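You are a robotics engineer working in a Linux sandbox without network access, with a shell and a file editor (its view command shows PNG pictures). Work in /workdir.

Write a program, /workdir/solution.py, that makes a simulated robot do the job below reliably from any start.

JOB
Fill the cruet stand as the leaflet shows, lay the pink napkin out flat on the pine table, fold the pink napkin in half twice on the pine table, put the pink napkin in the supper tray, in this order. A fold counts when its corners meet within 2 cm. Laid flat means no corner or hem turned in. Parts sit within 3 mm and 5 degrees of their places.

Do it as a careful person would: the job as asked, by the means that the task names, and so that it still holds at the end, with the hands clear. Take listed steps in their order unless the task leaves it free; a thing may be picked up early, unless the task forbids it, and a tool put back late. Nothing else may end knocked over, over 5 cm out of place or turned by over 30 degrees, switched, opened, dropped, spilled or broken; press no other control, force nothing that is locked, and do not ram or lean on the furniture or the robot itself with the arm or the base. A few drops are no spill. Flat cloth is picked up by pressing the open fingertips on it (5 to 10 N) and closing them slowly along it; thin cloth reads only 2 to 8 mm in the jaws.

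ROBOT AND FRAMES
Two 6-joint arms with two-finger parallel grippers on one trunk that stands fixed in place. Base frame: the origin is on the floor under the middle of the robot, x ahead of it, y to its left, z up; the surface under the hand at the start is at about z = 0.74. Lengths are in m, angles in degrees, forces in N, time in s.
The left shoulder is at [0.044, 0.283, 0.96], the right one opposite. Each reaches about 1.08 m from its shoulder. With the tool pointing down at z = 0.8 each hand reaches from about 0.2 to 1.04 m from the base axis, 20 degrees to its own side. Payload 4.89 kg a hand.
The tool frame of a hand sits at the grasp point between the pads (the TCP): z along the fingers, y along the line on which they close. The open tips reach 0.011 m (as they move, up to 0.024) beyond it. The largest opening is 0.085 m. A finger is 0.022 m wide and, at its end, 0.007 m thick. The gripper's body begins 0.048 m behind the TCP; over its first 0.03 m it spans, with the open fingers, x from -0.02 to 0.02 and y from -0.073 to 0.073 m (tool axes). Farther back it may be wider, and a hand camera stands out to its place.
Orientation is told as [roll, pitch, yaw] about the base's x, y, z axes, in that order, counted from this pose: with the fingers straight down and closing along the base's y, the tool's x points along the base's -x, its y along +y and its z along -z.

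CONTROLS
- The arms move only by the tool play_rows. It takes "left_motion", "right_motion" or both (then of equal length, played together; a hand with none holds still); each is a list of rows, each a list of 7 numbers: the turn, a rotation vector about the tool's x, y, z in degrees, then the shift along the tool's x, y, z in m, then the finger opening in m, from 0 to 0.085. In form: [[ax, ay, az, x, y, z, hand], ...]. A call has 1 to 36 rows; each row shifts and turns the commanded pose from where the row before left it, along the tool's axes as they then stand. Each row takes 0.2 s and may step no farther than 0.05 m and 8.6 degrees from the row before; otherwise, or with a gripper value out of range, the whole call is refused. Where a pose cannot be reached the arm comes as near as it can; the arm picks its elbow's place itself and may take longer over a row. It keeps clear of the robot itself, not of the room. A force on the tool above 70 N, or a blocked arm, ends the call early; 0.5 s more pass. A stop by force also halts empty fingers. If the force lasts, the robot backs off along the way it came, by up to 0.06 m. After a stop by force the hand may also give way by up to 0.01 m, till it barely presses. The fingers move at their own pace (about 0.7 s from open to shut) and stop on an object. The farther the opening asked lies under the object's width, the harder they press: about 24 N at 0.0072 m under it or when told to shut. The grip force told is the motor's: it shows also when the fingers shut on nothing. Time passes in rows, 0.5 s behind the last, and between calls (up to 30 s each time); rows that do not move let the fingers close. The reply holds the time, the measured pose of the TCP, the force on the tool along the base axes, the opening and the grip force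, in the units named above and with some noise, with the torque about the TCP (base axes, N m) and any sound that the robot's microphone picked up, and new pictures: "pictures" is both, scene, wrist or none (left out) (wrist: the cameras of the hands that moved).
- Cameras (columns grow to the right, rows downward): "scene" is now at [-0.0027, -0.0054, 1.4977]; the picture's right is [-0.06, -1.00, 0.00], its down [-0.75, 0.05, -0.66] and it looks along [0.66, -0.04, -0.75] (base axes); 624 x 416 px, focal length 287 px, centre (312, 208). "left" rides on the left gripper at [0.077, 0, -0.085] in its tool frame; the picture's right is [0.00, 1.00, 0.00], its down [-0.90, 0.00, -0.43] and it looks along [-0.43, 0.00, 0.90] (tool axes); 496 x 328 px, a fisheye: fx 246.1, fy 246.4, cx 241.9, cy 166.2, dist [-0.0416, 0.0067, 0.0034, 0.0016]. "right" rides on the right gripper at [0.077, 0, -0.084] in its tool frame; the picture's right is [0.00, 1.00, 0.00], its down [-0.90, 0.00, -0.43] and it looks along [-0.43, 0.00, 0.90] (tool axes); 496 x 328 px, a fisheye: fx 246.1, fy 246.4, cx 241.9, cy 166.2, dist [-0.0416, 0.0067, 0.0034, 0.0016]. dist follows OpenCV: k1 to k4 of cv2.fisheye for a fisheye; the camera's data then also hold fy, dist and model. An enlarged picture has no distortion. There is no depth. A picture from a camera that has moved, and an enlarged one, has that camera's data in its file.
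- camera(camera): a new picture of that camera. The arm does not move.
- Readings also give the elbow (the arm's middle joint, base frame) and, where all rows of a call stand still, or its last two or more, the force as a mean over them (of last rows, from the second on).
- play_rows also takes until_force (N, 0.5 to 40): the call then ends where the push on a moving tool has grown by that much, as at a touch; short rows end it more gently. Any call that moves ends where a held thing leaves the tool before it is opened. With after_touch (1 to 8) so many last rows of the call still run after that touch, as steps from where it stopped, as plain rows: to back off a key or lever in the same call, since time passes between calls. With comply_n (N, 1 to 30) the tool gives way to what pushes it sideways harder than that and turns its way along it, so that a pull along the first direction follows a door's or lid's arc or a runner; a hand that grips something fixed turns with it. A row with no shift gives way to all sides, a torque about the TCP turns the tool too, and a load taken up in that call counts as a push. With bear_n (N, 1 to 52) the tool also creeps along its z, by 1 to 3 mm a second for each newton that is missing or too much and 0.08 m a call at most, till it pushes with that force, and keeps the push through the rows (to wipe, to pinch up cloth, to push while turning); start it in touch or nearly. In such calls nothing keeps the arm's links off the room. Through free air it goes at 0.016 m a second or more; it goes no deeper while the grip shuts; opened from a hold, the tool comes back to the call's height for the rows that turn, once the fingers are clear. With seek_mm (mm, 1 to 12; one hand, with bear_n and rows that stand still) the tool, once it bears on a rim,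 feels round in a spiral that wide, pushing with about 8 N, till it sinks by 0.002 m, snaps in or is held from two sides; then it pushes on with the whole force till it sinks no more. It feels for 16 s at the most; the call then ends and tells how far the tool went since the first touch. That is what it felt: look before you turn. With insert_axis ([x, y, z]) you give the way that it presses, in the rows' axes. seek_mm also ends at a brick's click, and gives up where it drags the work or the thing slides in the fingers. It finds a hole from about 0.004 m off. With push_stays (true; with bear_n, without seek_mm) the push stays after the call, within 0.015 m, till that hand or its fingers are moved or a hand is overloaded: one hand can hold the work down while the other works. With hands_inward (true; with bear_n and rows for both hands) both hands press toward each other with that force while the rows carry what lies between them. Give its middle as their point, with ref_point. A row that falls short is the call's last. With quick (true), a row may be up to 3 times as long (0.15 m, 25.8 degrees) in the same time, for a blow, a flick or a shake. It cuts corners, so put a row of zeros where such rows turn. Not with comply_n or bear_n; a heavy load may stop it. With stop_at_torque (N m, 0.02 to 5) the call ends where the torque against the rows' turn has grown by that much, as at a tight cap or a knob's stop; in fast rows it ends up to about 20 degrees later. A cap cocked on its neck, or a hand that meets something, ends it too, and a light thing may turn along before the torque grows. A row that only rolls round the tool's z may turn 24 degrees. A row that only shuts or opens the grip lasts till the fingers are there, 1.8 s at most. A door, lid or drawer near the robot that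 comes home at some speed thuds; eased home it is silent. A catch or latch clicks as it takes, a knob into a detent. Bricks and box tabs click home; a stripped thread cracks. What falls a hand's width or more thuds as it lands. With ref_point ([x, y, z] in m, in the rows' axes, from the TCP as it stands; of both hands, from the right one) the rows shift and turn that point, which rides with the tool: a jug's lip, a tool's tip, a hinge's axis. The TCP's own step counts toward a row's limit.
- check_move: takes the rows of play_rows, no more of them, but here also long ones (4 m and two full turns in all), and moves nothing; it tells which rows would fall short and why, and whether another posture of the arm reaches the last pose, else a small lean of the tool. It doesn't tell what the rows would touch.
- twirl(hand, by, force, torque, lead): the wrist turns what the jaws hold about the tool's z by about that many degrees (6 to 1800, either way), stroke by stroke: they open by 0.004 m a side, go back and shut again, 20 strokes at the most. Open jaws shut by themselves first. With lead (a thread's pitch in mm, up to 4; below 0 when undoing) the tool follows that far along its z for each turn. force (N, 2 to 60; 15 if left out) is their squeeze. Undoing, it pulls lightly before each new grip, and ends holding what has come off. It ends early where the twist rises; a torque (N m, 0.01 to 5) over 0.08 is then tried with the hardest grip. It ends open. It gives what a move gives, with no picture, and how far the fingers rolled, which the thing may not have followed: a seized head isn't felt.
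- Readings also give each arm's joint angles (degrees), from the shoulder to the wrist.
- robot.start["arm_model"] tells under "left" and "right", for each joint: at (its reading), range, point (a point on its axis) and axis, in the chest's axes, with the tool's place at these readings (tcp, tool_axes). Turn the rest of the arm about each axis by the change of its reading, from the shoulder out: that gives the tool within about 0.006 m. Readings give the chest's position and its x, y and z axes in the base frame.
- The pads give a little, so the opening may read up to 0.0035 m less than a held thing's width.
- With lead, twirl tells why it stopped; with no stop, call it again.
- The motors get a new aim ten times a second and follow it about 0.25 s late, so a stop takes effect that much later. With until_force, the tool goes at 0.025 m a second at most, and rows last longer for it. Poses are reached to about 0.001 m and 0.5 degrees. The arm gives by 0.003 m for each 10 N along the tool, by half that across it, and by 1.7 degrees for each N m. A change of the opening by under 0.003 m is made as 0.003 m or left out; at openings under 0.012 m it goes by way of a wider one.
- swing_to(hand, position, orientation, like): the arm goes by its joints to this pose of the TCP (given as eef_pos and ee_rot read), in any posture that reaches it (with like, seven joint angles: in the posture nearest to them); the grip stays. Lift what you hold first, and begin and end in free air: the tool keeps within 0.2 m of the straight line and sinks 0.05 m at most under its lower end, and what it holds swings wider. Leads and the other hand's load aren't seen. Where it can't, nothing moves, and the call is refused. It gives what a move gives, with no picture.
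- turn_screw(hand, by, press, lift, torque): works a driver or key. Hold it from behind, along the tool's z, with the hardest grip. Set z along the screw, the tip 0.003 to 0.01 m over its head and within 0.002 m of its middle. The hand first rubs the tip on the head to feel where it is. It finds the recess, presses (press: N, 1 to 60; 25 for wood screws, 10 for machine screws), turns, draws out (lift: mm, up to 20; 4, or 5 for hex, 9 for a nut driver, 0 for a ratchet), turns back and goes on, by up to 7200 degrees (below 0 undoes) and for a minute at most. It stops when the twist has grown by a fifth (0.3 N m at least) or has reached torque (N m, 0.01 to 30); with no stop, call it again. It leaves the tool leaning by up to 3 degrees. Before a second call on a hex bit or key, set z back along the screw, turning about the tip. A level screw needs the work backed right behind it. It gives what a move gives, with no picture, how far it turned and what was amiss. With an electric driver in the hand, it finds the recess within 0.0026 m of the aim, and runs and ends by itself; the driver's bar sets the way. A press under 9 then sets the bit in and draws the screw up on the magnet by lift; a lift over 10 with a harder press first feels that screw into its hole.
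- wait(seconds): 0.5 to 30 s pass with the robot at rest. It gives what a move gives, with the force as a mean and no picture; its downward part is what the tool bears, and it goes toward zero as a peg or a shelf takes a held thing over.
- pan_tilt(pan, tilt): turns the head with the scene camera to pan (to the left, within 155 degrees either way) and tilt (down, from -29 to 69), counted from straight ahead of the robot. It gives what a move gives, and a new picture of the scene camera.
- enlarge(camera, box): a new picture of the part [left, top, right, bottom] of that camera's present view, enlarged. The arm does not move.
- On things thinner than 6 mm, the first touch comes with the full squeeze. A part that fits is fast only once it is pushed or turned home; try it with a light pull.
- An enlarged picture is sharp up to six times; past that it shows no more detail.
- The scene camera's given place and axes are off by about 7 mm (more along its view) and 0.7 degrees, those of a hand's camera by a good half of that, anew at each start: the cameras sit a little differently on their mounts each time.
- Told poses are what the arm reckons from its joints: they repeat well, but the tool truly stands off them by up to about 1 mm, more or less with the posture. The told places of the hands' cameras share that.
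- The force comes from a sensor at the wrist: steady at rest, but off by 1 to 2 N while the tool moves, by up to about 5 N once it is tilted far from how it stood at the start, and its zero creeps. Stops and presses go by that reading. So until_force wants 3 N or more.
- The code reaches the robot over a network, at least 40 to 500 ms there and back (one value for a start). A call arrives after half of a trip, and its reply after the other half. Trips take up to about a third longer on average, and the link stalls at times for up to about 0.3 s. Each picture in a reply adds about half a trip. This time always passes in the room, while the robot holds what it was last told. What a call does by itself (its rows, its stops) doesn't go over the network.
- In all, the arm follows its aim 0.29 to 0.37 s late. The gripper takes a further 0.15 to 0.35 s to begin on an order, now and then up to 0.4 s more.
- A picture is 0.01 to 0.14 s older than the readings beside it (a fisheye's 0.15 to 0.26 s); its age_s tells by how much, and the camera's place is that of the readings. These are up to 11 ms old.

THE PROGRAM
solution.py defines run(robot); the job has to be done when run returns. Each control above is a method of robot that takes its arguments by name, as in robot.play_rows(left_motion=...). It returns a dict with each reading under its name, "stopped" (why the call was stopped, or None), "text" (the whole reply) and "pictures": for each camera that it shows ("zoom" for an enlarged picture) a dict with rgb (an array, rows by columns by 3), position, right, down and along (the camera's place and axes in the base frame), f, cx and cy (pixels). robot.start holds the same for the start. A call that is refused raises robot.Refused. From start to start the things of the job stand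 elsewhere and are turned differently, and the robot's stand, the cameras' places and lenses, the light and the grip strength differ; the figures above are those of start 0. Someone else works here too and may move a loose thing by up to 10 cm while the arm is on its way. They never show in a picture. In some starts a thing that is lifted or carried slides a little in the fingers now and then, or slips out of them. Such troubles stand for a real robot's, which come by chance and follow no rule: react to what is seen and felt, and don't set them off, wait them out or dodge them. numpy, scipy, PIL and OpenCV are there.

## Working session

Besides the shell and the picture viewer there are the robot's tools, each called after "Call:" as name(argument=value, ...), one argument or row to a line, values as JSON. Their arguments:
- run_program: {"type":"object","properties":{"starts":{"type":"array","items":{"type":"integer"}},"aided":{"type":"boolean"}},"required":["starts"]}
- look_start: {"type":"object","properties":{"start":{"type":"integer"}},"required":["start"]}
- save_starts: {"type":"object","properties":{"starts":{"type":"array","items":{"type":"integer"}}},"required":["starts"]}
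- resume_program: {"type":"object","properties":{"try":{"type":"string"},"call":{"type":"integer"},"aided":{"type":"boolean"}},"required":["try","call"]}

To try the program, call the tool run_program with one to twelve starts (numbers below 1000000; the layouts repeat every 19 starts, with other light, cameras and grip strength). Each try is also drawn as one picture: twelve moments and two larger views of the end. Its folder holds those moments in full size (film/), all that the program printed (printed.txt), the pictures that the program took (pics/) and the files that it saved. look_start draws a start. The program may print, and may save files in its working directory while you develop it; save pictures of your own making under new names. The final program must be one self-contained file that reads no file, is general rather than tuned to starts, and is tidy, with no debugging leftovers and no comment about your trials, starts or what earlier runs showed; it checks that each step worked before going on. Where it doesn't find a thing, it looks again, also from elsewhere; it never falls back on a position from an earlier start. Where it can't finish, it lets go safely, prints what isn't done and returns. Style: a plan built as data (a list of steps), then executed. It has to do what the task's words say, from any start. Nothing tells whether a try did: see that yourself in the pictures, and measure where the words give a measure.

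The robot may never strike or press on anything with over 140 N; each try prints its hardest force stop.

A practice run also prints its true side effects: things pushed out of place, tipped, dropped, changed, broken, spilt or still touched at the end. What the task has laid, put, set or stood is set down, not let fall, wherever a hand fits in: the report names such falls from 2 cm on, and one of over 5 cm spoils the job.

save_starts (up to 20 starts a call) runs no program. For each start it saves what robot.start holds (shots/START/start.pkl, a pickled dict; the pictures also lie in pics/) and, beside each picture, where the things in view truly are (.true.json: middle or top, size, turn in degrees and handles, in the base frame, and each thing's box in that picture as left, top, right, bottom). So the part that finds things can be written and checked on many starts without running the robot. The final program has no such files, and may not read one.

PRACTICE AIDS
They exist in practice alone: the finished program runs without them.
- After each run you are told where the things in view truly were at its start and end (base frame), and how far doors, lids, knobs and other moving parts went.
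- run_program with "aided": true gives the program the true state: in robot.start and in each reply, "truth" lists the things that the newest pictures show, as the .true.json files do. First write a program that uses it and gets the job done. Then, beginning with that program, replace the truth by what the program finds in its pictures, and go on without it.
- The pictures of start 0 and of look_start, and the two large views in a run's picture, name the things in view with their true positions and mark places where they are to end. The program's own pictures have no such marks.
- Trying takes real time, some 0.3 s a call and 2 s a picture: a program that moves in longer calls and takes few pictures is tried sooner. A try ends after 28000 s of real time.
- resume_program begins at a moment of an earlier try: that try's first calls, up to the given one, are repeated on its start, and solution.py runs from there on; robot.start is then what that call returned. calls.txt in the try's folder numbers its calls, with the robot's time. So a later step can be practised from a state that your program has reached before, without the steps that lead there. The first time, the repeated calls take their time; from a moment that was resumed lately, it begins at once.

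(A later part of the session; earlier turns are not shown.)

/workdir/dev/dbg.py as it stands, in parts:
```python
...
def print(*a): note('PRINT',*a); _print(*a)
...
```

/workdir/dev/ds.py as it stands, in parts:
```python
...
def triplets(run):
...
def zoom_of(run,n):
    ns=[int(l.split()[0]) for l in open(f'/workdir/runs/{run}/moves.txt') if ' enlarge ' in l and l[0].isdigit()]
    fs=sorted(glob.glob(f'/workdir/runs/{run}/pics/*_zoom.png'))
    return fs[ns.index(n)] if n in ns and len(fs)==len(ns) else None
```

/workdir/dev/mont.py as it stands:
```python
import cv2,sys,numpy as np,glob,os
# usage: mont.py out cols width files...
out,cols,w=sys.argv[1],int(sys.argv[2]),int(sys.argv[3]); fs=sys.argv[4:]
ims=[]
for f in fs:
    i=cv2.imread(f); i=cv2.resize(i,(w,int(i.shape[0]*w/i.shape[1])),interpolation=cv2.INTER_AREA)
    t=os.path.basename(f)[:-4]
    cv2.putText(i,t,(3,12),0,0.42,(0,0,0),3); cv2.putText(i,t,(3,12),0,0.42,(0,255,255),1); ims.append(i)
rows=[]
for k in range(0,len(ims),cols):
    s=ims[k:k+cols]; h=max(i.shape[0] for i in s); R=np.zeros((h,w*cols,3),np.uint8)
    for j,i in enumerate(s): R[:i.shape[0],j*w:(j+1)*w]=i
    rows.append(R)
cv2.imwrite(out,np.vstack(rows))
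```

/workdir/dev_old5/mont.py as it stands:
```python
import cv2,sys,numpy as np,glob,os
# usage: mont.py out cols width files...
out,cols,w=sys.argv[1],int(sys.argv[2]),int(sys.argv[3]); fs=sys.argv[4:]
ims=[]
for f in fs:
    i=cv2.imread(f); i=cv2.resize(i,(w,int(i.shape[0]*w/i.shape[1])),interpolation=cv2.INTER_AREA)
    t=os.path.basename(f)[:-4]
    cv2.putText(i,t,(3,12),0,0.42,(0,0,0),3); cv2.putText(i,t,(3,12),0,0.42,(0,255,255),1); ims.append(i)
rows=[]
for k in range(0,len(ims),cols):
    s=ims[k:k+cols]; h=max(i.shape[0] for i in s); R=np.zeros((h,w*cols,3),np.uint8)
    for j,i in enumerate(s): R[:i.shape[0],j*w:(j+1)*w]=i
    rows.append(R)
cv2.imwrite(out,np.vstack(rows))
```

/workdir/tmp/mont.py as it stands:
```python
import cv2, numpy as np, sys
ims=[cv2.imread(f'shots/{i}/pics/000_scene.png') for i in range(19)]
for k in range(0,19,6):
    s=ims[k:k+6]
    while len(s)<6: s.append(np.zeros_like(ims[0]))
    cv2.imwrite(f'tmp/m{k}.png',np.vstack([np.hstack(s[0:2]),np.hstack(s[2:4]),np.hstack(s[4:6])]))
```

```bash
cd /workdir; sed -n 1,330p dev/p8_*.py
```

```text
# ---------------------------------------------------------------- taking hold of the napkin

PRESS_FORCE, EMPTY_JAWS = 8, 0.0008
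OVERHANG, BITE = 0.021, 0.025
HANG_HEIGHT, MOST_SWAY = 0.325, 15
MOST_CURL = 0.022


class Spoilt(Trouble):
    """The napkin does not lie as an earlier step should have left it."""


def tips_at(xy, height, axes, opening=0.0):
    """The pose with the fingertips at this height over the table."""
    return Pose(at_height(xy, height) - axes[:, 2] * fingertip(opening), axes, opening)


def across_edge(hand, splay=0.0):
    """The axes with which the fingers close along x and the hand's camera is on the outside; splay tips the wrist outwards."""
    return turn_about([1, 0, 0], -splay * SIDE[hand]) @ tool_axes(-90 * SIDE[hand])


def posed(frame, place, height, axes, lean=0.0, opening=0.0):
    """The fingertips at this place of the frame, with axes that turn with it; lean tips the hand along its first axis."""
    return tips_at(frame.to_base(place), height, turn_about([0, 0, 1], frame.yaw) @ turn_about([0, 1, 0], lean) @ axes, opening)


def hem_frame(left, right):
    """The frame in the middle between two points, with its first axis away from one who has them to the left and right."""
    return Frame((left[:2] + right[:2]) / 2, heading(left - right) - 90)


def steepest_lean(scene, poses_at, leans):
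    """The first of these leans at which the hands are in reach and clear of the things on the table."""
    posts = scene.posts(cloth=False)
    for lean in leans:
        poses = {hand: pose._replace(opening=0.025) for hand, pose in poses_at(lean).items()}
        leaving = {hand: drawn_back(pose) for hand, pose in poses.items()}
        if all(reach_to_spare(hand, leaving[hand].position, pose.axes) > 0.006 and room_left(hand_points(pose), posts) > 0.008
               for hand, pose in poses.items()) and scene.rig.reaches([poses, leaving]):
            return lean
    return leans[-1]


def check_held(rig, hands):
    note("  held", [(hand, rig.width(hand)) for hand in hands])
    for hand in hands:
        if rig.width(hand) < EMPTY_JAWS:
            raise Trouble(f"the {hand} hand does not hold the napkin")


def pinch_pose(scene, hand, xy, closing, opening, turn):
    """The pose just over a pinch, the way round that leaves the most room; turn is how the hand will turn afterwards."""
    posts = scene.posts(cloth=False)
    other = scene.rig.aim[HANDS[hand == "left"]].position

    def merit(pose):
        twist = min(twist_to_spare(hand, xy, yaw_of(pose.axes) + part) for part in (0.0, turn))
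        camera_away = pose.axes[:, 0] @ unit(pose.position - other)
        return min(room_left(hand_points(pose), posts), 0.015) + 0.002 * camera_away + 0.001 * min(twist, 25)

    return max((tips_at(xy, 0.007, tool_axes(yaw), opening) for yaw in wrap(heading(closing) + np.array([90, -90]))), key=merit)


def pinch(scene, hand, corner, outward):
    """Press the open fingertips on a corner and close them along it. Returns the axes that make the corner point outward."""
    rig = scene.rig
    for opening, force in ((0.046, 13), (0.052, 15), (0.058, 17)):
        def over(corner):
            turn = wrap(heading(outward) - heading(-corner.inward))
            return pinch_pose(scene, hand, corner.tip + (0.016 + opening / 2) * corner.inward, corner.inward, opening, turn), turn

        scene.travel({hand: raised(over(corner)[0], 0.09)})
        seen = sight_corner(scene, hand, corner, 0.03)
        if seen is None and corner.merit > OPEN_CORNER:
            raise Trouble("the napkin's corner is not where it was")
        corner = seen or corner
        pose, turn = over(corner)
        rig.go({hand: [raised(pose, 0.06), pose]}, speed=0.12)
        rig.move({hand: [Pose()] * 6}, bear_n=force)
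        start = rig.aim[hand].position
        closing = [Pose(start + np.append(corner.inward, 0) * (opening - gap) / 4, None, gap) for gap in np.linspace(opening, 0.007, 6)]
        rig.move({hand: closing}, rest=1, bear_n=force)
        rig.grip({hand: 0.0})
        rig.persist({hand: [Pose(at_height(rig.aim[hand].position, 0.05))]}, speed=0.06)
        note("  pinch", hand, opening, rig.width(hand) * 1000)
        if rig.width(hand) > EMPTY_JAWS + 0.0004:
            return turn_about([0, 0, 1], turn) @ pose.axes
        rig.let_go([hand], 0.04)
    raise Trouble("the fingers got no hold of the napkin's corner")


def finger_poses(fingers, frame, height):
    """fingers gives each hand's place, axes and opening in the frame of a flat thing."""
    return {hand: posed(frame, place, height, axes, opening=opening) for hand, (place, axes, opening) in fingers.items()}


def slide(rig, fingers, start, goal, level):
    """Press the fingertips on the flat thing under them, whose top is at this level, and move it from one frame to another."""
    def poses(part, height):
        return finger_poses(fingers, start.towards(goal, part), level + height)

    rig.go(in_step([poses(0, 0.025)]), speed=0.12)
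    if rig.move(in_step([poses(0, 0.009)]), until_force=8):
        raise Trouble("the fingertips met something in their way")
    rig.move({hand: [Pose()] * 6 for hand in fingers}, bear_n=PRESS_FORCE)
    sunk = {hand: rig.aim[hand].position[2] - pose.position[2] for hand, pose in poses(0, 0.0).items()}
    way = max(distance(poses(0, 0)[hand].position, poses(1, 0)[hand].position) for hand in fingers)
    count = int(max(way / 0.012, abs(wrap(goal.yaw - start.yaw)) / 5, 2))
    rig.persist(in_step([{hand: raised(pose, sunk[hand]) for hand, pose in poses(part, 0.0).items()}
                         for part in np.arange(1, count + 1) / count]), speed=0.1, rest=1, bear_n=PRESS_FORCE)
    rig.persist(in_step([poses(1, 0.06)]))


def slide_napkin(scene, cloth, fingers, start, goal, marks=None, level=0.0):
    """Slide the napkin if it still lies as it was seen. marks are two pairs of a hand and a corner, by which the start is set right."""
    scene.travel(finger_poses(fingers, start, level + 0.07))
    if marks:
        seen = [sight_corner(scene, hand, corner, 0.02) for hand, corner in marks]
        moved = not any(seen)
        expected = hem_frame(*(corner.tip for _, corner in marks))
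        found = hem_frame(*((sighted or corner).tip for sighted, (_, corner) in zip(seen, marks)))
        start = Frame(found.to_base(expected.to_local(start.centre)), start.yaw + found.yaw - expected.yaw)
    else:
        now = look_at_napkin(scene, cloth.centre)
        moved = now is not None and now.area_beside(cloth) > 0.002
        note("  beside", now and now.area_beside(cloth))
    if moved:
        raise Trouble("the napkin is not where it was")
    slide(scene.rig, fingers, start, goal, level)


def slide_hem_over_edge(scene, cloth, hem, span, marks=None):
    """Slide the napkin, with the hands this far apart behind the hem, till that hangs over the table's edge."""
    fingers = {hand: ([0.04, span / 2 * SIDE[hand]], across_edge(hand), 0.0) for hand in HANDS}
    slide_napkin(scene, cloth, fingers, hem, Frame(scene.bed.to_base([-OVERHANG, 0.0]), scene.bed.yaw), marks)


class Scoop(namedtuple("Scoop", "edge places splay sway lean")):
    """How hands at their places along the table's edge get one finger under what hangs over it.

    splay tips the wrists apart, and sway tips them both away from the nearer shoulder.
    """

    def axes(self):
        return {hand: across_edge(hand, self.splay - self.sway * SIDE[hand] * np.sign(self.edge.centre[1])) for hand in self.places}

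    def poses(self, depth, height, opening=WIDE_OPEN):
        """The hands with the outer fingertip so far in from the edge and so high."""
        inner = direction(-self.lean) * opening / 2
        return {hand: posed(self.edge, [depth + inner[0], self.places[hand]], height + inner[1], axes, self.lean, opening)
                for hand, axes in self.axes().items()}

    def approach(self):
        """From above, round the hem and under it, as deep as the inner finger allows."""
        dip = WIDE_OPEN * np.sin(np.radians(self.lean)) + 0.0105
        return [self.poses(-0.025, 0.05), self.poses(-0.03, -0.01), self.poses(-0.022, dip), self.poses(-0.004, dip)]

    def closing(self):
        return [self.poses(-0.004, 0.002)] + [self.poses(0.002, 0.006, opening) for opening in np.linspace(WIDE_OPEN, 0.008, 9)]


def scoop(scene, places, leans=(-30,), inset=None):
    """Take what hangs over the table's edge by its two faces, and return the hands' axes.

    With an inset the hands take it so far in from its sides, as their cameras see those.
    """
    rig, bed = scene.rig, scene.bed
    splay = np.interp(places["left"] - places["right"], [0.12, 0.2], [9, 0]) if len(places) > 1 else 0
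    tighter = Frame(bed.to_base([-0.005, 0.008 * np.sign(bed.centre[1])]), bed.yaw)
    ways = (Scoop(bed, places, splay, sway, lean) for lean in leans for sway in (0, 5, 10, MOST_SWAY))
    way = next((way for way in ways if rig.reaches(way._replace(edge=tighter).approach())), None)
    if way is None:
        raise Trouble("the hands cannot get under the table's edge")
    scene.travel(way.approach()[0])
    for hand in places if inset else ():
        side = Corner(bed.to_base([0.0, places[hand] + inset * SIDE[hand]]), direction(bed.yaw - 45 * SIDE[hand]), 0.0)
        side = sight_corner(scene, hand, side, 0.02)
        if side is None:
            raise Trouble("the napkin does not hang over the table's edge")
        way = way._replace(places={**way.places, hand: bed.to_local(side.tip)[1] - inset * SIDE[hand]})
    rig.go(in_step(way.approach()[1:-1]), speed=0.1)
    rig.go(in_step(way.approach()[-1:] + way.closing()), speed=0.05)
    rig.go(in_step([way.poses(0.002, 0.006, 0.0)]), rest=4)
    gauge(scene, f"scooped {way.lean} {way.sway}")
    check_held(rig, places)
    return way.axes()


def draw_onto_bed(scene, hands):
    """Bring what these hands hold aloft of the napkin down on the bed, so that the rest of it trails onto the table."""
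    rig = scene.rig
    middle = np.mean([rig.tips(hand) for hand in hands], 0)
    stations = [at_height(scene.bed.to_base([depth, 0.0]), height)
                for depth, height in ((-0.02, max(middle[2] - TABLE_Z, 0.13)), (-0.02, 0.13), (0.1, 0.07), (0.29, 0.03))]
    rig.move({hand: [Pose(rig.aim[hand].position + station - middle) for station in stations] for hand in hands}, speed=0.15)


# ---------------------------------------------------------------- the bed: the napkin's place at the table's near edge

BED_DEPTH, ROOM_WANTED = NAPKIN + 0.018, 0.024


def choose_bed(scene):
    """The stretch of the table's near edge with the most room for the napkin and the hands, and how much that is."""
    posts = scene.posts(cloth=False)
    sheet = box_corners(np.linspace(0, BED_DEPTH, 21), np.linspace(-NAPKIN / 2, NAPKIN / 2, 21), [0])[:, :2]
    places, axes = {hand: 0.125 * SIDE[hand] for hand in HANDS}, {hand: across_edge(hand) for hand in HANDS}
    options = []
    for across in np.arange(-0.2, 0.201, 0.01):
        bed = Frame(scene.table.to_base([-TABLE_HALF[0], scene.table.to_local([0.5, across])[1]]), scene.table.yaw)
        scooping = Scoop(bed, places, 0, MOST_SWAY, -30).approach()
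        if all(reach_to_spare(hand, pose.position, pose.axes) > 0.033 for poses in scooping for hand, pose in poses.items()):
            laying = [posed(bed, [BED_DEPTH - BITE, places[hand]], 0.016, axes[hand], 20, 0.025) for hand in HANDS]
            room = room_left(np.vstack([at_height(bed.to_base(sheet), 0.0), *map(hand_points, laying)]), posts)
            options.append((min(room, 0.04) + 0.2 * room - 0.08 * abs(across), room, bed))
    if not options:
        raise Trouble("the table's near edge is out of reach")
    _, room, bed = max(options, key=lambda option: option[0])
    return bed, room


def tray_hand(scene):
    return HANDS[int(scene.tray.centre[1] < 0)]


def tray_has_moved(scene):
    """Look at the tray once more, past the arm that is over it."""
    known = scene.tray
    sight = Sight([scene.rig.close_up("scene", box_around(known.centre, 0.28))])
    scene.tray = find_tray(sight, Grid.around(known.centre, 0.32, 0.004), known) or known
    return scene.tray is not known


def shift_tray(scene, goal):
    """Slide the empty tray to this frame with the fingertips on its floor."""
    start, fingers = scene.tray, {tray_hand(scene): ([0.0, 0.0], tool_axes(), 0.07)}
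    scene.travel(finger_poses(fingers, start, 0.08))
    if tray_has_moved(scene):
        raise Trouble("the tray is not where it was")
    scene.tray_home = scene.tray_home or start
    slide(scene.rig, fingers, start, Frame(goal.centre, start.yaw + wrap(goal.yaw - start.yaw, 180)), TRAY_FLOOR)
    scene.look_over("stand", "tray")
    note("  tray slid", scene.tray, goal)
    if not scene.tray.is_near(goal, 0.025, 12, 180):
        raise Trouble("the tray has not followed the fingers")


def make_room(scene):
    """Choose the bed; where the tray leaves too little room for it, slide the tray aside for the time being."""
    scene.look_over("stand", "tray")
    tray, aside = scene.tray, SIDE[tray_hand(scene)] * left_of(direction(scene.table.yaw))
    options = []
    for shift in (0.0, 0.06, 0.09, 0.12):
        scene.tray = Frame(tray.centre + shift * aside, tray.yaw)
        if not shift or scene.is_open_table(scene.tray.corners(TRAY_HALF)).all():
            bed, room = choose_bed(scene)
            options.append((min(room, ROOM_WANTED) - 0.05 * shift - 0.003 * (shift > 0), bed, scene.tray, room))
    _, scene.bed, goal, room = max(options, key=lambda option: option[0])
    note("  bed", scene.bed, room, goal.centre - tray.centre)
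    scene.tray = tray
    if distance(goal.centre, tray.centre) > 0:
        shift_tray(scene, goal)


def put_tray_back(scene):
    if scene.tray_home:
        scene.look_over("stand", "tray")
        shift_tray(scene, scene.tray_home)
        scene.tray_home = None


def see_napkin(scene):
    """Take the hands aside and look for the napkin on its bed, else all over the table."""
    scene.lift_hands(HANDS)
    scene.travel({hand: Pose(at_height(scene.bed.to_base([0.08, 0.38 * SIDE[hand]]), 0.22), tool_axes(-45 * SIDE[hand])) for hand in HANDS})
    around = scene.bed.to_base([NAPKIN / 2, 0.0])
    cloth = look_at_napkin(scene, around)
    if cloth is None or np.abs(cloth.outline - around).max() > 0.23:
        scene.look_over("stand", "tray", "napkin")
        cloth = look_at_napkin(scene, scene.cloth.mean(0))
    if cloth is None:
        raise Trouble("the napkin is not in sight")
    return cloth


def find_napkin(scene):
    """See the napkin; what hangs over the table's edge is first drawn back onto it."""
    for _ in range(4):
        cloth = see_napkin(scene)
        overhang = -scene.bed.to_local(cloth.outline)[:, 0].min()
        if overhang < 0.006:
            return cloth
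        note("  overhang", overhang)
        start = Frame(cloth.centre, scene.bed.yaw)
        inside = ndimage.distance_transform_edt(cloth.mask) * cloth.grid.cell
        margin = min(0.8 * inside.max(), 0.05)
        places = start.to_local(cloth.grid.xy[inside >= margin])
        fingers = {HANDS[int(cloth.centre[1] < 0)]: (places[np.argmax(places[:, 0] - np.abs(places[:, 1]) / 2)], tool_axes(), 1.5 * margin)}
        slide_napkin(scene, cloth, fingers, start, Frame(start.to_base([overhang + 0.018, 0.0]), start.yaw))
    raise Trouble("the napkin hangs over the table's edge")


def check_folded(cloth, times):
    if not cloth.is_folded(times, 0.015 if times else MOST_CURL):
        raise Spoilt(f"the napkin does not lie {('flat', 'folded in half', 'folded in four')[times]}")
    return cloth


# ---------------------------------------------------------------- laying the napkin out

HANDS_APART = 0.225
LAYERED, NEARLY_FLAT = 0.65, 0.96       # shares of the napkin's area that lie open


def pair_merit(cloth, left, right):
    """How likely two corners are to be the ends of one hem that lies open, and to lie well for the hands."""
    span = distance(left.tip, right.tip)
    if not 0.08 < span < NAPKIN + 0.02:
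        return -1.0
    hem = hem_frame(left.tip, right.tip)
    depth = hem.to_local(cloth.outline)[:, 0]
    uncrossed = direction(hem.yaw)[0]
    whole = (span > NAPKIN - 0.014) * (1.2 + 0.5 * (min(left.merit, right.merit) > OPEN_CORNER))
    return (left.merit + right.merit + span + whole - 8 * min(depth.max(), -depth.min())
            + 0.6 * uncrossed + 0.4 * uncrossed * np.sign(depth.mean()) - 3 * max(-uncrossed - 0.1, 0.0))
```

```bash
cd /workdir; sed -n 331,700p dev/p8_*.py
```

```text
def corners_on_table(scene, cloth):
    corners = [corner for corner in cloth.corners if scene.bed.to_local(corner.tip + 0.03 * corner.inward)[0] > -0.005]
    if len(corners) < 2:
        raise Trouble("the napkin shows no two corners")
    return corners


def pinch_pair(scene, cloth, left, right):
    """Pinch two corners, drawing the first one away if the other hand needs the room. Returns the axes for hanging."""
    rig = scene.rig
    way = -np.sign(hem_frame(left.tip, right.tip).to_local(cloth.centre)[0])
    outwards = {hand: unit([way, SIDE[hand]]) for hand in HANDS}
    corners = {"left": left, "right": right}
    first, second = sorted(HANDS, key=lambda hand: -corners[hand].merit)
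    axes = {first: pinch(scene, first, corners[first], outwards[first])}
    apart = corners[first].tip - corners[second].tip
    outward = heading(unit(apart) + [0, SIDE[first] * np.clip((0.26 - np.linalg.norm(apart)) / 0.06, 0.0, 1.0)])
    posts = scene.posts(cloth=False)

    def room(goal):
        pose = tips_at(goal, 0.035, axes[first])
        return min(0.015, room_left(hand_points(pose), posts), reach_to_spare(first, pose.position), scene.bed.to_local(goal)[0] - 0.03)

    goal = max((corners[second].tip + max(HANDS_APART, np.linalg.norm(apart) - 0.04) * direction(outward + turn)
                for turn in (0, 15, -15, 30, -30)), key=room)
    rig.go({first: [tips_at(goal, 0.035, axes[first])]}, speed=0.1)
    check_held(rig, [first])
    cloth = look_at_napkin(scene, cloth.centre, 0.22)
    others = [corner for corner in (cloth.corners if cloth else []) if distance(corner.tip + 0.03 * corner.inward, goal) > 0.15]
    corner = max(others, default=corners[second], key=lambda corner: corner.merit - 8 * distance(corner.tip, corners[second].tip))
    axes[second] = pinch(scene, second, corner, outwards[second])
    return axes


def hang_and_sweep(scene, axes, leans, opening):
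    """Lift the napkin by two corners, draw the hem taut, and pull it onto the bed over the table's edge, which smooths it."""
    rig, bed = scene.rig, scene.bed
    tips = [rig.tips(hand) for hand in HANDS]
    hem = hem_frame(*tips)
    span = np.clip(distance(*tips) - 0.01, min(distance(*tips), 0.17), NAPKIN - 0.08)
    depth = float(np.clip(bed.to_local(hem.centre)[0], 0.04, 0.2))

    def poses(depth, height, lean=0.0):
        return {hand: posed(bed, [depth, span / 2 * SIDE[hand]], height, axes[hand], lean) for hand in HANDS}

    halfway = hem.towards(Frame(bed.to_base([depth, 0.0]), bed.yaw), 0.5)
    turning = {hand: tips_at(halfway.to_base([0.0, span / 2 * SIDE[hand]]), 0.1, halfway_between(rig.aim[hand].axes, pose.axes))
               for hand, pose in poses(depth, 0.16).items()}
    rig.go(in_step([turning, poses(depth, 0.16), poses(0.06, HANG_HEIGHT)]), speed=0.18)
    check_held(rig, HANDS)
    span = NAPKIN
    rig.move(in_step([poses(0.06, HANG_HEIGHT)]), speed=0.01, until_force=3)
    span = distance(*map(rig.tips, HANDS)) - 0.005
    note("  taut", span)
    check_held(rig, HANDS)
    end = BED_DEPTH - BITE
    lean = steepest_lean(scene, lambda lean: poses(end, 0.016, lean), leans)
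    rig.go(in_step([poses(0.06, HANG_HEIGHT), poses(-0.02, HANG_HEIGHT), poses(-0.02, 0.13)]), speed=0.18)
    rig.go(in_step([poses(0.05, 0.085), poses(0.13, 0.05, lean / 2), poses(end - 0.03, 0.03, lean), poses(end, 0.016, lean)]), speed=0.12)
    check_held(rig, HANDS)
    note("  lean", lean)
    rig.let_go(HANDS, opening)


def widest_front(scene, cloth):
    """The frame in the middle of the near side's widest stretch that two hands can take, and the span of that."""
    fronts = [cloth.front(scene.bed.yaw + turn) for turn in sorted(range(-50, 51, 5), key=abs)]
    front = max(fronts, key=lambda front: distance(*front) * (0.85 + 0.15 * direction(hem_frame(*front).yaw)[0]))
    return hem_frame(*front), min(distance(*front), NAPKIN - 0.056)


def spread_by_front(scene, cloth, hem, span):
    slide_hem_over_edge(scene, cloth, hem, span - 0.012)
    hang_and_sweep(scene, scoop(scene, {hand: span / 2 * SIDE[hand] for hand in HANDS}), (40, 30, 20, 10), 0.02)


def spread_by_corners(scene, cloth, choice):
    pairs = sorted(itertools.permutations(corners_on_table(scene, cloth), 2), key=lambda pair: -pair_merit(cloth, *pair))
    note("  pair", pairs[choice % len(pairs)])
    hang_and_sweep(scene, pinch_pair(scene, cloth, *pairs[choice % len(pairs)]), (20, 10, 0), 0.05)


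def shake_out(scene, cloth, choice):
    """Lift the napkin by the tip of a fold alone, so that its layers fall apart, and lay it down again."""
    rig = scene.rig
    corners = sorted(corners_on_table(scene, cloth), key=lambda corner: corner.merit + corner.inward @ unit(corner.tip - cloth.centre))
    corner = corners[choice % len(corners)]
    hand = HANDS[int(scene.bed.to_local(corner.tip)[1] < 0)]
    axes = pinch(scene, hand, corner, direction(scene.bed.yaw))
    rig.go({hand: [tips_at(cloth.centre, 0.2, axes), tips_at(scene.bed.to_base([0.06, 0.0]), 0.38, axes)]}, speed=0.18, rest=5)
    check_held(rig, [hand])
    draw_onto_bed(scene, [hand])
    rig.let_go([hand], 0.05)


def spread_once(scene, cloth):
    """One round: by the near side if that lies open enough, else by two corners. What has failed or brought no gain is varied."""
    share, (hem, span) = cloth.area / NAPKIN ** 2, widest_front(scene, cloth)
    stuck, misses = share < scene.share_to_beat, scene.misses
    note("  front", hem, span, share, stuck, misses)
    scene.misses += 1
    if stuck and share < LAYERED:
        shake_out(scene, cloth, misses // 2)
        scene.share_to_beat = 0.0
    elif not stuck and span > (0.15 if share > 0.55 else 0.235) and misses % 3 < 2:
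        spread_by_front(scene, cloth, hem, span)
        scene.share_to_beat = min(share + 0.02, NEARLY_FLAT)
    else:
        spread_by_corners(scene, cloth, misses // 3)
        scene.share_to_beat = min(share + 0.02, LAYERED)
    scene.misses = 0


def spread_napkin(scene):
    """Spread the napkin round by round. A slight curl of a corner passes only once more rounds have not taken it out."""
    play = 0.014
    for _ in range(9):
        cloth = find_napkin(scene)
        if cloth.is_folded(0, play):
            return
        if cloth.is_folded(0, MOST_CURL):
            play = min(play + 0.003, MOST_CURL)
        spread_once(scene, cloth)
    raise Trouble("the napkin does not lie flat")


# ---------------------------------------------------------------- folding

PULL_BACK, MEETING, SPRING_BACK = 0.05, 0.009, 0.002

# How the held end comes down on the other: how far short of its goal, how high, and what share of the last lean.
DESCENT = ((0.13, 0.12, 0.35), (0.063, 0.08, 0.8), (0.026, 0.04, 1.0))


def bite_of(scene, hand, stripe, layers):
    """How much of the napkin's end the fingers have taken, told by how far ahead of them its first stripe lies."""
    fingertips = Frame(scene.rig.tips(hand)[:2], scene.bed.yaw)
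    return stripe - stripe_ahead(scene.rig.picture(hand), fingertips, 0.0025 * layers)


def fold_over(scene, width, lengths, stripe, layers):
    """Take the end that hangs over the edge and lay it on the far one.

    lengths are those of the left and right side; stripe is how far from that end the first stripe runs.
    """
    rig, bed = scene.rig, scene.bed
    inset = 0.032 if layers == 1 else 0.018
    axes = scoop(scene, {hand: (width / 2 - inset) * SIDE[hand] for hand in HANDS}, inset=inset)
    scene.share_to_beat = LAYERED
    bites = np.array([bite_of(scene, hand, stripe, layers) for hand in HANDS])
    note("  bites", bites, stripe)
    bites = np.clip(bites, 0.015, 0.036)
    across = np.array([bed.to_local(rig.tips(hand))[1] for hand in HANDS])
    outwards = inset * np.array([SIDE[hand] for hand in HANDS])
    far = np.column_stack([np.array(lengths) - bites - PULL_BACK, across + outwards])

    def poses(depths, height, lean, shift=0.0):
        return {hand: posed(bed, [depth, place + shift], height, axes[hand], lean) for hand, depth, place in zip(HANDS, depths, across)}

    def over_goal(short, height, lean):
        return poses(far[:, 0] - bites + SPRING_BACK - short, height, lean, np.mean(far[:, 1] - outwards - across))

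    def far_corners():
        check_held(rig, HANDS)
        expected = [Corner(bed.to_base(place), -direction(bed.yaw + 45 * SIDE[hand]), 0.0) for hand, place in zip(HANDS, far)]
        return np.array([bed.to_local((sight_corner(scene, hand, corner, 0.03) or corner).tip) for hand, corner in zip(HANDS, expected)])

    lean = steepest_lean(scene, lambda lean: over_goal(-0.01, 0.016, lean), (45, 38, 30, 20))
    rig.go(in_step([poses([-PULL_BACK] * 2, 0.03, 0), poses([0.0] * 2, 0.075, 0)]), speed=0.1)
    lead = np.zeros(2)
    for last_landing in (False, True):
        short, height, share = DESCENT[0]
        rig.go(in_step([over_goal(short, height, share * lean)]), speed=0.1, rest=2)
        far = far_corners()
        rig.go(in_step([over_goal(short - lead, height, share * lean) for short, height, share in DESCENT[1:]]
                       + [over_goal(0.0, 0.016, lean)]), speed=0.08, rest=2)
        gaps = np.maximum(far_corners()[:, 0] - far[:, 0], 0.0)
        note("  lean", lean, "gaps", gaps)
        gauge(scene, "landed")
        if last_landing or gaps.max() < MEETING:
            break
        lead += np.maximum(gaps - 0.001, 0.0)
        far[:, 0] += gaps
        rig.go(in_step([over_goal(short, height, share * lean) for short, height, share in DESCENT[:0:-1]]), speed=0.1)
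    rig.let_go(HANDS, 0.016 + 0.004 * layers)
    cloth = check_folded(find_napkin(scene), layers)
    note("  top stripe", cloth.first_stripe(2), stripe, mm(cloth.sides()), cloth.sides()[1::2].sum() - np.mean(lengths))
    if max(cloth.sides()[1::2].sum() - np.mean(lengths), abs(cloth.first_stripe(2) - stripe)) > 0.02:
        raise Spoilt("the corners of the fold do not meet")


def first_fold(scene):
    cloth = check_folded(find_napkin(scene), 0)
    width, right, _, left = cloth.sides()
    corners = cloth.quad_corners()[:2]
    slide_hem_over_edge(scene, cloth, hem_frame(*(corner.tip for corner in corners)), width - 0.07, list(zip(HANDS, corners)))
    fold_over(scene, width, (left, right), cloth.first_stripe(0), 1)


def second_fold(scene):
    """Turn the folded napkin till one end hangs over the edge, and fold that end over."""
    bed, cloth = scene.bed, check_folded(find_napkin(scene), 1)
    corners, tips, sides = cloth.quad_corners(), cloth.quad(), cloth.sides()
    half = max(sides[0] + sides[2], sides[1] + sides[3]) / 4
    if sides[0] > sides[1]:
        near, far = HANDS if bed.centre[1] > 0 else HANDS[::-1]
        along, stripe = SIDE[near] * (tips[1] + tips[2] - tips[0] - tips[3]), cloth.first_stripe(2 + SIDE[near])
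        marks = list(zip(HANDS, corners[:2]))
        scene.open_way = direction(bed.yaw + 45 * SIDE[near])
    else:
        near, far = HANDS
        along, stripe = tips[2] + tips[3] - tips[0] - tips[1], cloth.first_stripe(0)
        marks = [(near, corners[0]), (far, corners[2])]
    fingers = {near: ([0.04 - half, 0.0], tool_axes(0), 0.0), far: ([half - 0.04, 0.0], tool_axes(90 * SIDE[near]), 0.0)}
    slide_napkin(scene, cloth, fingers, Frame(tips.mean(0), heading(along)), Frame(bed.to_base([half - OVERHANG, 0.0]), bed.yaw), marks)
    gauge(scene, "turned")
    fold_over(scene, NAPKIN / 2, (2 * half, 2 * half), stripe, 2)


# ---------------------------------------------------------------- into the tray

CORNER_OVERHANG = 0.026

# How the napkin is laid down while it hangs from its open corner: the fingertips' place along
# the tray's diagonal, their height over its floor, and the hand's lean.
LAYING = ((0.15, 0.225, 0), (0.11, 0.18, -10), (0.04, 0.115, -25), (-0.03, 0.055, -40), (-0.075, 0.016, -40))


def turn_corner_to_edge(scene):
    """Slide the folded napkin till its four corners hang over the edge together. Returns their place along the edge."""
    bed, hand, cloth = scene.bed, tray_hand(scene), check_folded(see_napkin(scene), 2)
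    if scene.tray.holds(cloth.outline, TRAY_HALF).any():
        raise Spoilt("the napkin lies on the tray's rim")
    centre, tip = cloth.quad().mean(0), max(cloth.quad(), key=scene.open_way.dot)
    half = distance(centre, tip)
    posts = np.vstack([scene.posts(cloth=False), tray_posts(scene.tray_home or scene.tray)])

    def room(across):
        berth = ring(at_height(bed.to_base([half - CORNER_OVERHANG, across]), 0.0), half, np.arange(-90, 91, 10))[0]
        return min(room_left(berth, posts), 0.03) + 0.01 * across * SIDE[hand]

    start = Frame(centre, heading(centre - tip))
    across = max(SIDE[hand] * np.arange(-0.1, 0.041, 0.01), key=room)
    goal = Frame(bed.to_base([half - CORNER_OVERHANG, across]), bed.yaw)
    depth, place = bed.to_local(tip)
    note("  corner", depth, place, across, room(across))
    if abs(depth + CORNER_OVERHANG) < 0.006 and start.is_near(goal, 0.03, 12):
        return place
    slide_napkin(scene, cloth, {hand: ([0.0, 0.0], tool_axes(-45 * np.sign(start.yaw)), WIDE_OPEN)}, start, goal, level=0.004)
    scene.open_way = -direction(bed.yaw)
    gauge(scene, "slid")
    return across


def laying_path(scene, hand, axes):
    """The poses that lay the hanging napkin square into the tray, along the diagonal that the arm reaches best."""
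    posts = scene.posts(cloth=False)

    def path(turn, least_lean):
        diagonal = Frame(scene.tray.centre, wrap(scene.tray.yaw, 90) + turn)
        return [posed(diagonal, [along, 0.0], TRAY_FLOOR + height, axes, min(lean, least_lean)) for along, height, lean in LAYING]

    def merit(poses):
        return min(0.008, *(min(reach_to_spare(hand, pose.position, pose.axes), room_left(hand_points(pose), posts)) for pose in poses))

    return max((path(turn * SIDE[hand], least_lean) for least_lean in (0, -12, -25) for turn in (45, -45)), key=merit)


def lies_in_tray(scene):
    scene.look_over("stand", "tray")
    cloth = look_at_napkin(scene, scene.tray.centre)
    if cloth is not None:
        note("  in tray", mm(scene.tray.to_local(cloth.centre)), mm(TRAY_HALF - np.abs(scene.tray.to_local(cloth.outline)).max(0)))
    return cloth is not None and cloth.is_folded(2, 0.024) and scene.tray.holds(cloth.outline, TRAY_HALF + 0.005).all()


def put_in_tray(scene):
    """Take the folded napkin by all four corners, and lay it into the tray."""
    if lies_in_tray(scene):
        return
    rig, bed, hand = scene.rig, scene.bed, tray_hand(scene)
    place = turn_corner_to_edge(scene)
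    axes = scoop(scene, {hand: place}, leans=(-40, -35, -30))[hand]
    rig.go({hand: [posed(bed, [0.0, place], 0.06, axes, -20), posed(bed, [0.08, place], 0.23, axes)]}, speed=0.12)
    for _ in range(3):
        check_held(rig, [hand])
        path = laying_path(scene, hand, axes)
        rig.go({hand: path[:1]}, speed=0.15, rest=3)
        if not tray_has_moved(scene):
            break
    check_held(rig, [hand])
    gauge(scene, "hanging")
    rig.go({hand: path[1:]}, speed=0.07, rest=1)
    gauge(scene, "laid")
    rig.let_go([hand], 0.028)
    if not lies_in_tray(scene):
        raise Spoilt("the napkin does not lie folded in the tray")
```

```bash
cd /workdir; cut -c1-220 runs/050_start4/log.txt | awk '/STEP set the pepper/{f=1} f' | grep -v "  tray\|  stand \|find [smov]" | head -60; echo ======; cut -c1-220 runs/050_start6/log.txt | awk '/STEP set the pepper/{f=1} /STEP set the vinegar/{exit} f' | grep -v "  tray\|  stand \|find [smov]"
```

```text
[47 203s sim96] STEP set the pepper pot in its place in the cruet stand
[49 208s sim99] look pepper pot [0.5829 0.3018 0.74  ] 0.8684
[54 218s sim109] grip pepper pot 0.0314
[55 220s sim109] held pepper pot [0.5828 0.302  0.74  ] 0.8049 [0, 0, 0]
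[56 222s sim111]   stop stopped in row 5 (left hand): the held thing left the tool; the commanded pose is now the measured one []
[56 222s sim111] PRINT Could not set the pepper pot in its place in the cruet stand: stopped in row 5 (left hand): the held thing left the tool; the commanded pose is now the measured one.
[56 222s sim111] STEP set the pepper pot in its place in the cruet stand
[63 235s sim118]   find pepper pot [(0.44, [574, 309], 'L'), (0.37, [852, -682], 'L'), (0.35, [559, 311], ''), (0.31, [869, -627], ''), (0.27, [545, -623], ''), (0.21, [513, -627], 'L'), (0.19, [452, -619], 'L'), (0.17, 
[65 243s sim125] seated pepper pot [0.0001 0.0044 0.    ] 0.3846
[70 253s sim131]   find pepper pot [(0.44, [578, 305], 'L'), (0.37, [852, -682], 'L'), (0.36, [559, 311], ''), (0.31, [869, -627], ''), (0.27, [547, -625], ''), (0.21, [514, -625], 'L'), (0.2, [454, -621], 'L'), (0.17, [
[84 284s sim151]   find pepper pot [(0.4, [580, 303], 'L'), (0.29, [565, 327], ''), (0.22, [575, -129], ''), (0.18, [811, -153], ''), (0.17, [665, -133], ''), (0.16, [763, -121], 'L'), (0.12, [700, -119], 'L'), (0.12, [6
[86 290s sim156]   find pepper pot [(0.5, [574, 305], 'L'), (0.32, [566, 325], '')]
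[86 290s sim156] fallen Stance(foot=array([0.5798, 0.3031, 0.756 ]), axes=array([[-0.    , -0.342 , -0.9397],
       [ 0.    , -0.9397,  0.342 ],
       [-1.    ,  0.    ,  0.    ]])) Stance(foot=array([0.5741, 0.3051, 0.756 ]), axes=array([[-0.    , -0.342 , -0.9397],
       [ 0.    , -0.9397,  0.342 ],
       [-1.    ,  0.    ,  0.    ]]))
[89 302s sim166]   stop stopped in row 2 (left hand): the force on the tool changed by as much as was asked; the commanded pose now lies on the row's line, as far along as the tool got []
[89 302s sim166] PRINT Could not set the pepper pot in its place in the cruet stand: the fingers met something on their way down to the pepper pot.
[89 302s sim166] STEP set the pepper pot in its place in the cruet stand
[94 312s sim171]   find pepper pot [(0.45, [574, 309], 'L'), (0.37, [852, -682], 'L'), (0.35, [559, 311], ''), (0.31, [869, -627], ''), (0.27, [545, -623], ''), (0.21, [514, -625], 'L'), (0.19, [429, -609], 'L'), (0.16, 
[96 319s sim178] seated pepper pot [0.0003 0.0001 0.    ] 0.359
[101 330s sim184]   find pepper pot [(0.45, [578, 305], 'L'), (0.37, [854, -682], 'L'), (0.36, [559, 311], ''), (0.31, [869, -627], ''), (0.27, [545, -623], ''), (0.21, [513, -625], 'L'), (0.19, [427, -610], 'L'), (0.16,
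[115 363s sim204]   find pepper pot [(0.54, [547, 325], ''), (0.42, [577, 301], 'L'), (0.25, [575, -129], ''), (0.17, [743, -173], ''), (0.17, [643, -157], ''), (0.16, [787, -125], 'L'), (0.13, [716, -117], 'L'), (0.13, 
[117 370s sim209] look pepper pot [0.5457 0.3283 0.74  ] 0.4035
[117 370s sim209] PRINT Could not set the pepper pot in its place in the cruet stand: the pepper pot is not where it was.
[117 370s sim209] STEP set the pepper pot in its place in the cruet stand
[122 380s sim215]   find pepper pot [(0.45, [576, 309], 'L'), (0.36, [850, -682], 'L'), (0.35, [559, 311], ''), (0.31, [869, -627], ''), (0.27, [545, -623], ''), (0.21, [514, -625], 'L'), (0.2, [452, -619], 'L'), (0.16, 
[124 388s sim222] seated pepper pot [0.0001 0.0039 0.    ] 0.3462
[129 398s sim228]   find pepper pot [(0.44, [578, 305], 'L'), (0.36, [853, -683], 'L'), (0.36, [555, 309], ''), (0.32, [869, -627], ''), (0.27, [545, -623], ''), (0.2, [514, -625], 'L'), (0.2, [454, -621], 'L'), (0.17, [
[143 429s sim248]   find pepper pot [(0.39, [580, 303], 'L'), (0.27, [565, 327], ''), (0.24, [577, -129], ''), (0.19, [769, -147], ''), (0.17, [743, -143], ''), (0.14, [763, -121], 'L'), (0.13, [770, -121], 'L'), (0.13, 
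[145 436s sim253]   find pepper pot [(0.52, [574, 305], 'L'), (0.36, [540, 313], '')]
[145 436s sim253] fallen Stance(foot=array([0.5798, 0.3031, 0.756 ]), axes=array([[-0.    , -0.342 , -0.9397],
       [ 0.    , -0.9397,  0.342 ],
       [-1.    ,  0.    ,  0.    ]])) Stance(foot=array([0.5741, 0.3051, 0.756 ]), axes=array([[-0.    , -0.342 , -0.9397],
       [ 0.    , -0.9397,  0.342 ],
       [-1.    ,  0.    ,  0.    ]]))
[148 445s sim262]   stop stopped in row 2 (left hand): the force on the tool changed by as much as was asked; the commanded pose now lies on the row's line, as far along as the tool got []
[148 445s sim262] PRINT Could not set the pepper pot in its place in the cruet stand: the fingers met something on their way down to the pepper pot.
[150 451s sim267] PRINT Not done: set the pepper pot in its place in the cruet stand; set the vinegar bottle in its place in the cruet stand; set the oil bottle in its place in the cruet stand; set the mustard pot in its
[150 451s sim267] END
======
[48 196s sim92] STEP set the pepper pot in its place in the cruet stand
[50 200s sim95] look pepper pot [0.5333 0.3381 0.74  ] 0.8947
[55 211s sim104] grip pepper pot 0.0315
[56 212s sim104] held pepper pot [0.5336 0.3391 0.74  ] 0.7586 [0, 1, 0]
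[59 222s sim110] hole pepper pot [0.6863 0.611  0.748 ] 182.8 0.8857
[63 229s sim113] hole pepper pot [0.6863 0.6118 0.748 ] 182.9 0.9225
[66 239s sim119]   stop stopped in row 16 (left hand): the force on the tool changed by as much as was asked; the commanded pose now lies on the row's line, as far along as the tool got []
[66 239s sim119] down pepper pot [ 0.0003 -0.0005 -0.0001]
[71 247s sim125] seated pepper pot [0.003  0.0005 0.    ] 0.4487
[71 247s sim125] PRINT Could not set the pepper pot in its place in the cruet stand: the pepper pot does not sit in its place.
[71 247s sim125] STEP set the pepper pot in its place in the cruet stand
[76 255s sim130]   find pepper pot [(0.31, [846, -576], ''), (0.27, [542, -566], ''), (0.25, [869, -586], 'L'), (0.22, [696, 624], ''), (0.2, [512, -576], 'L'), (0.16, [692, 620], 'L'), (0.15, [408, -580], ''), (0.15, [4
[78 262s sim136] seated pepper pot [0.003  0.0003 0.    ] 0.5769
[83 271s sim141]   find pepper pot [(0.31, [844, -576], ''), (0.28, [542, -566], ''), (0.25, [869, -586], 'L'), (0.22, [696, 624], ''), (0.21, [512, -576], 'L'), (0.15, [692, 620], 'L'), (0.15, [408, -580], ''), (0.15, [
[97 301s sim160]   find pepper pot [(0.3, [642, -152], ''), (0.22, [696, 624], ''), (0.18, [608, -150], 'L'), (0.17, [512, -246], ''), (0.15, [692, 620], 'L'), (0.09, [472, -212], 'L'), (0.07, [356, -614], ''), (0.06, [3
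[99 309s sim166] look pepper pot [ 0.6314 -0.1401  0.74  ] 0.1667
[99 309s sim166] PRINT Could not set the pepper pot in its place in the cruet stand: the pepper pot is not where it was.
[99 309s sim166] STEP set the pepper pot in its place in the cruet stand
[104 319s sim172]   find pepper pot [(0.31, [848, -578], ''), (0.27, [542, -566], ''), (0.26, [869, -586], 'L'), (0.22, [696, 624], ''), (0.2, [512, -576], 'L'), (0.15, [689, 624], 'L'), (0.13, [426, -556], 'L'), (0.13, 
[106 326s sim178] seated pepper pot [ 0.0003 -0.0009  0.    ] 0.7436
```

```bash
cd /workdir; awk '$1>=50 && $1<=95' runs/050_start4/moves.txt | grep "^[0-9]" | cut -c1-210
```

```text
50 t101.2 play_rows left_motion=1 L [0.5827, 0.3023, 0.8949] [-0.2, -0.1, 60.2] F[-0.2, 0.1, -0.6] w0.0525 g0.1 
51 t102.2 play_rows left_motion=1 L [0.5829, 0.3021, 0.8704] [-0.2, -0.1, 60.2] F[-0.1, 0.3, -0.2] w0.0525 g0.0 
52 t106.3 play_rows left_motion=2 until_force=4 L [0.5832, 0.3022, 0.7889] [-0.2, -0.1, 60.2] F[-0.2, -0.2, 0.6] w0.0525 g0.0 
53 t107.9 play_rows left_motion=1 L [0.5831, 0.3022, 0.7889] [-0.2, -0.1, 60.2] F[0.1, 0.1, 0.9] w0.0314 g40.5 
54 t108.9 play_rows left_motion=1 L [0.5831, 0.3022, 0.7889] [-0.2, -0.1, 60.2] F[-0.5, 0.2, 0.8] w0.0314 g41.1 
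55 t108.9 enlarge camera=left box=[139, 117, 342, 320]  
56 t110.8 play_rows left_motion=5 L [0.5833, 0.3023, 0.9064] [-0.3, -0.1, 60.2] F[0.0, 0.2, 0.1] w0.0 g30.3 stopped in row 5 (left hand): the held thing left the tool; the commanded pose is now the measured one
57 t112.2 play_rows left_motion=1 L [0.5831, 0.3022, 0.9069] [-0.3, -0.1, 60.2] F[0.4, -0.1, 0.3] w0.0248 g0.1 
58 t113.6 play_rows left_motion=3 L [0.5828, 0.3021, 0.9407] [-0.3, -0.1, 60.2] F[0.1, 0.5, -0.5] w0.0248 g0.0 
59 t114.6 play_rows left_motion=1 L [0.5829, 0.3021, 0.9406] [-0.3, -0.1, 60.2] F[-0.1, 0.4, -0.3] w0.0248 g0.0 
60 t118.4 play_rows left_motion=15 L [0.3992, 0.539, 1.1] [0.2, 0.0, 0.1] F[-0.3, -0.3, 0.0] w0.0248 g0.0 
61 t118.4 enlarge camera=scene box=[38, 109, 265, 278]  
62 t118.4 enlarge camera=scene box=[202, 112, 391, 282]  
63 t118.4 enlarge camera=scene box=[345, 116, 552, 286]  
64 t125.3 play_rows left_motion=20 L [0.7982, 0.4391, 0.9058] [0.1, -0.2, -89.9] F[0.0, 0.2, 0.4] w0.0703 g0.0 
65 t125.3 enlarge camera=left box=[194, 93, 296, 198]  
66 t126.5 play_rows left_motion=1 L [0.7981, 0.4391, 0.9059] [0.1, -0.2, -89.9] F[0.1, 0.2, 0.5] w0.0703 g0.0 
67 t131.4 play_rows left_motion=20 L [0.3999, 0.5409, 1.0999] [-0.1, 0.1, -0.1] F[0.4, 0.1, -0.2] w0.0703 g0.0 
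68 t131.4 enlarge camera=scene box=[38, 109, 265, 278]  
69 t131.4 enlarge camera=scene box=[202, 112, 391, 282]  
70 t131.4 enlarge camera=scene box=[345, 116, 552, 286]  
71 t136.0 play_rows left_motion=9 right_motion=9 L [0.5103, 0.4498, 1.05] [0.2, -0.1, -0.1] F[0.1, -0.4, 1.0] w0.0851 g0.1 R [0.5114, -0.3904, 1.05] [0.2, -0.1, -0.3] F[0.2, -0.5, 0.9] w0.0851 g0.0 
72 t136.0 camera camera=left  
73 t136.0 camera camera=right  
74 t139.4 play_rows left_motion=10 right_motion=10 L [0.5096, 0.1996, 1.0505] [-0.2, 0.0, 0.0] F[0.0, 0.5, 0.4] w0.0851 g0.1 R [0.5097, -0.1408, 1.0497] [-0.3, -0.1, 0.1] F[-0.4, -0.1, 0.0] w0.0851 g0.1 
75 t139.4 camera camera=left  
76 t139.4 camera camera=right  
77 t142.8 play_rows left_motion=10 right_motion=10 L [0.7312, 0.2003, 1.0502] [0.2, 0.0, 0.0] F[-0.5, -0.1, 0.5] w0.0851 g0.1 R [0.7311, -0.1392, 1.0488] [0.1, 0.3, 0.2] F[-1.0, 0.1, -0.1] w0.0851 g0.0 
78 t142.8 camera camera=left  
79 t142.8 camera camera=right  
80 t146.3 play_rows left_motion=10 right_motion=10 L [0.7294, 0.4499, 1.0495] [0.0, 0.0, -0.1] F[0.4, -0.3, 0.0] w0.0851 g0.0 R [0.7309, -0.39, 1.0497] [0.0, -0.3, 0.1] F[0.3, 0.6, 0.5] w0.0851 g0.0 
81 t146.3 camera camera=left  
82 t146.3 camera camera=right  
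83 t147.9 play_rows left_motion=1 right_motion=1 L [0.7293, 0.4499, 1.0495] [0.0, 0.0, -0.1] F[0.2, 0.1, -0.2] w0.0851 g0.0 R [0.7312, -0.39, 1.0501] [-0.1, 0.2, 0.1] F[0.0, 0.0, -0.2] w0.0851 g0.0 
84 t151.3 play_rows left_motion=13 right_motion=13 L [0.3994, 0.539, 1.0994] [0.0, -0.1, -0.1] F[0.6, 0.1, 0.2] w0.0851 g0.2 R [0.4003, -0.539, 1.1015] [-0.1, 0.2, 0.1] F[0.7, 0.7, 0.4] w0.0851 g0.0 
85 t156.0 play_rows left_motion=18 L [0.5518, 0.3137, 0.8954] [-0.1, 0.1, 70.2] F[0.0, 0.6, 0.2] w0.0851 g0.0 
86 t156.0 enlarge camera=left box=[76, 0, 383, 274]  
87 t160.6 play_rows left_motion=17 L [0.5402, 0.3178, 0.8907] [-0.1, -29.7, -19.9] F[0.9, 0.0, 0.7] w0.0625 g0.0 
88 t162.0 play_rows left_motion=3 L [0.5402, 0.3177, 0.859] [0.1, -30.2, -20.0] F[0.7, -0.4, 1.2] w0.0625 g0.1 
89 t166.2 play_rows left_motion=2 until_force=4 L [0.54, 0.3181, 0.7813] [0.2, -30.2, -20.0] F[0.4, 0.0, 1.0] w0.0625 g0.2 stopped in row 2 (left hand): the force on the tool changed by as much as was asked; th
90 t167.8 play_rows left_motion=4 L [0.5406, 0.3171, 0.9011] [-0.1, -0.1, -19.9] F[0.0, 0.5, -0.6] w0.0625 g0.0 
91 t171.4 play_rows left_motion=14 L [0.4018, 0.5395, 1.1009] [0.1, 0.3, -0.2] F[0.3, -0.1, 0.4] w0.0625 g0.0 
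92 t171.4 enlarge camera=scene box=[38, 109, 265, 278]  
93 t171.4 enlarge camera=scene box=[202, 112, 391, 282]  
94 t171.4 enlarge camera=scene box=[345, 116, 552, 286]  
95 t178.4 play_rows left_motion=20 L [0.7986, 0.4402, 0.906] [0.3, -0.3, -89.9] F[-0.2, -0.5, 0.7] w0.0703 g0.0 
```

```bash
cd /workdir; python3 - <<'E'
exec(open('/workdir/dev/ds.py').read())
fs=[zoom_of('050_start4',n) for n in (61,86)]+[zoom_of('050_start6',n) for n in (71,78,106)]
fs+=[triplets('050_start4')[2][2]]
print(fs); os.system('python3 dev/mont.py tmp/m.png 3 520 '+' '.join(fs))
E
awk '$1>=66 && $1<=78' runs/050_start6/moves.txt | grep "^[0-9]" | cut -c1-170;  awk '$1>=105 && $1<=106' runs/050_start6/moves.txt | grep "^[0-9]" | cut -c1-170
```

```text
['/workdir/runs/050_start4/pics/074_zoom.png', '/workdir/runs/050_start4/pics/103_zoom.png', '/workdir/runs/050_start6/pics/085_zoom.png', '/workdir/runs/050_start6/pics/093_zoom.png', '/workdir/runs/050_start6/pics/125_zoom.png', '/workdir/runs/050_start4/pics/076_zoom.png']
66 t119.3 play_rows left_motion=16 until_force=4 L [0.6875, 0.6104, 0.7968] [-0.3, 0.4, 19.6] F[0.0, 1.7, 0.8] w0.0315 g32.6 stopped in row 16 (left hand): the force on t
67 t120.6 play_rows left_motion=1 L [0.6875, 0.6105, 0.7968] [-0.3, 0.4, 19.6] F[-0.4, 1.6, 0.4] w0.0407 g0.0 
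68 t121.5 play_rows left_motion=1 L [0.6875, 0.6104, 0.7968] [-0.3, 0.4, 19.6] F[-0.3, 1.5, 0.3] w0.0407 g0.2 
69 t123.2 play_rows left_motion=5 L [0.6867, 0.6103, 0.905] [-0.3, 0.3, 19.6] F[-0.5, 0.8, -0.8] w0.0407 g0.1 
70 t125.1 play_rows left_motion=6 L [0.6856, 0.6108, 0.9048] [0.1, -0.2, 20.2] F[-0.2, 0.6, -0.2] w0.0708 g0.0 
71 t125.1 enlarge camera=left box=[187, 90, 306, 214]  
72 t126.1 play_rows left_motion=1 L [0.6856, 0.6108, 0.9048] [0.1, -0.2, 20.2] F[-0.3, 0.4, -0.2] w0.0708 g0.1 
73 t130.0 play_rows left_motion=16 L [0.4003, 0.5405, 1.0994] [-0.2, -0.1, -0.1] F[-0.7, 1.4, -0.1] w0.0708 g0.0 
74 t130.0 enlarge camera=scene box=[48, 95, 276, 268]  
75 t130.0 enlarge camera=scene box=[203, 99, 397, 279]  
76 t130.0 enlarge camera=scene box=[361, 103, 575, 292]  
77 t135.7 play_rows left_motion=16 L [0.6861, 0.6126, 0.9051] [0.0, 0.1, 20.0] F[-0.3, 1.4, -0.3] w0.0708 g0.0 
78 t135.7 enlarge camera=left box=[185, 89, 304, 214]  
105 t178.2 play_rows left_motion=16 L [0.6871, 0.613, 0.9066] [0.0, 0.0, 19.8] F[-0.2, 0.9, -0.6] w0.0704 g0.1 
106 t178.2 enlarge camera=left box=[185, 88, 304, 211]  
```

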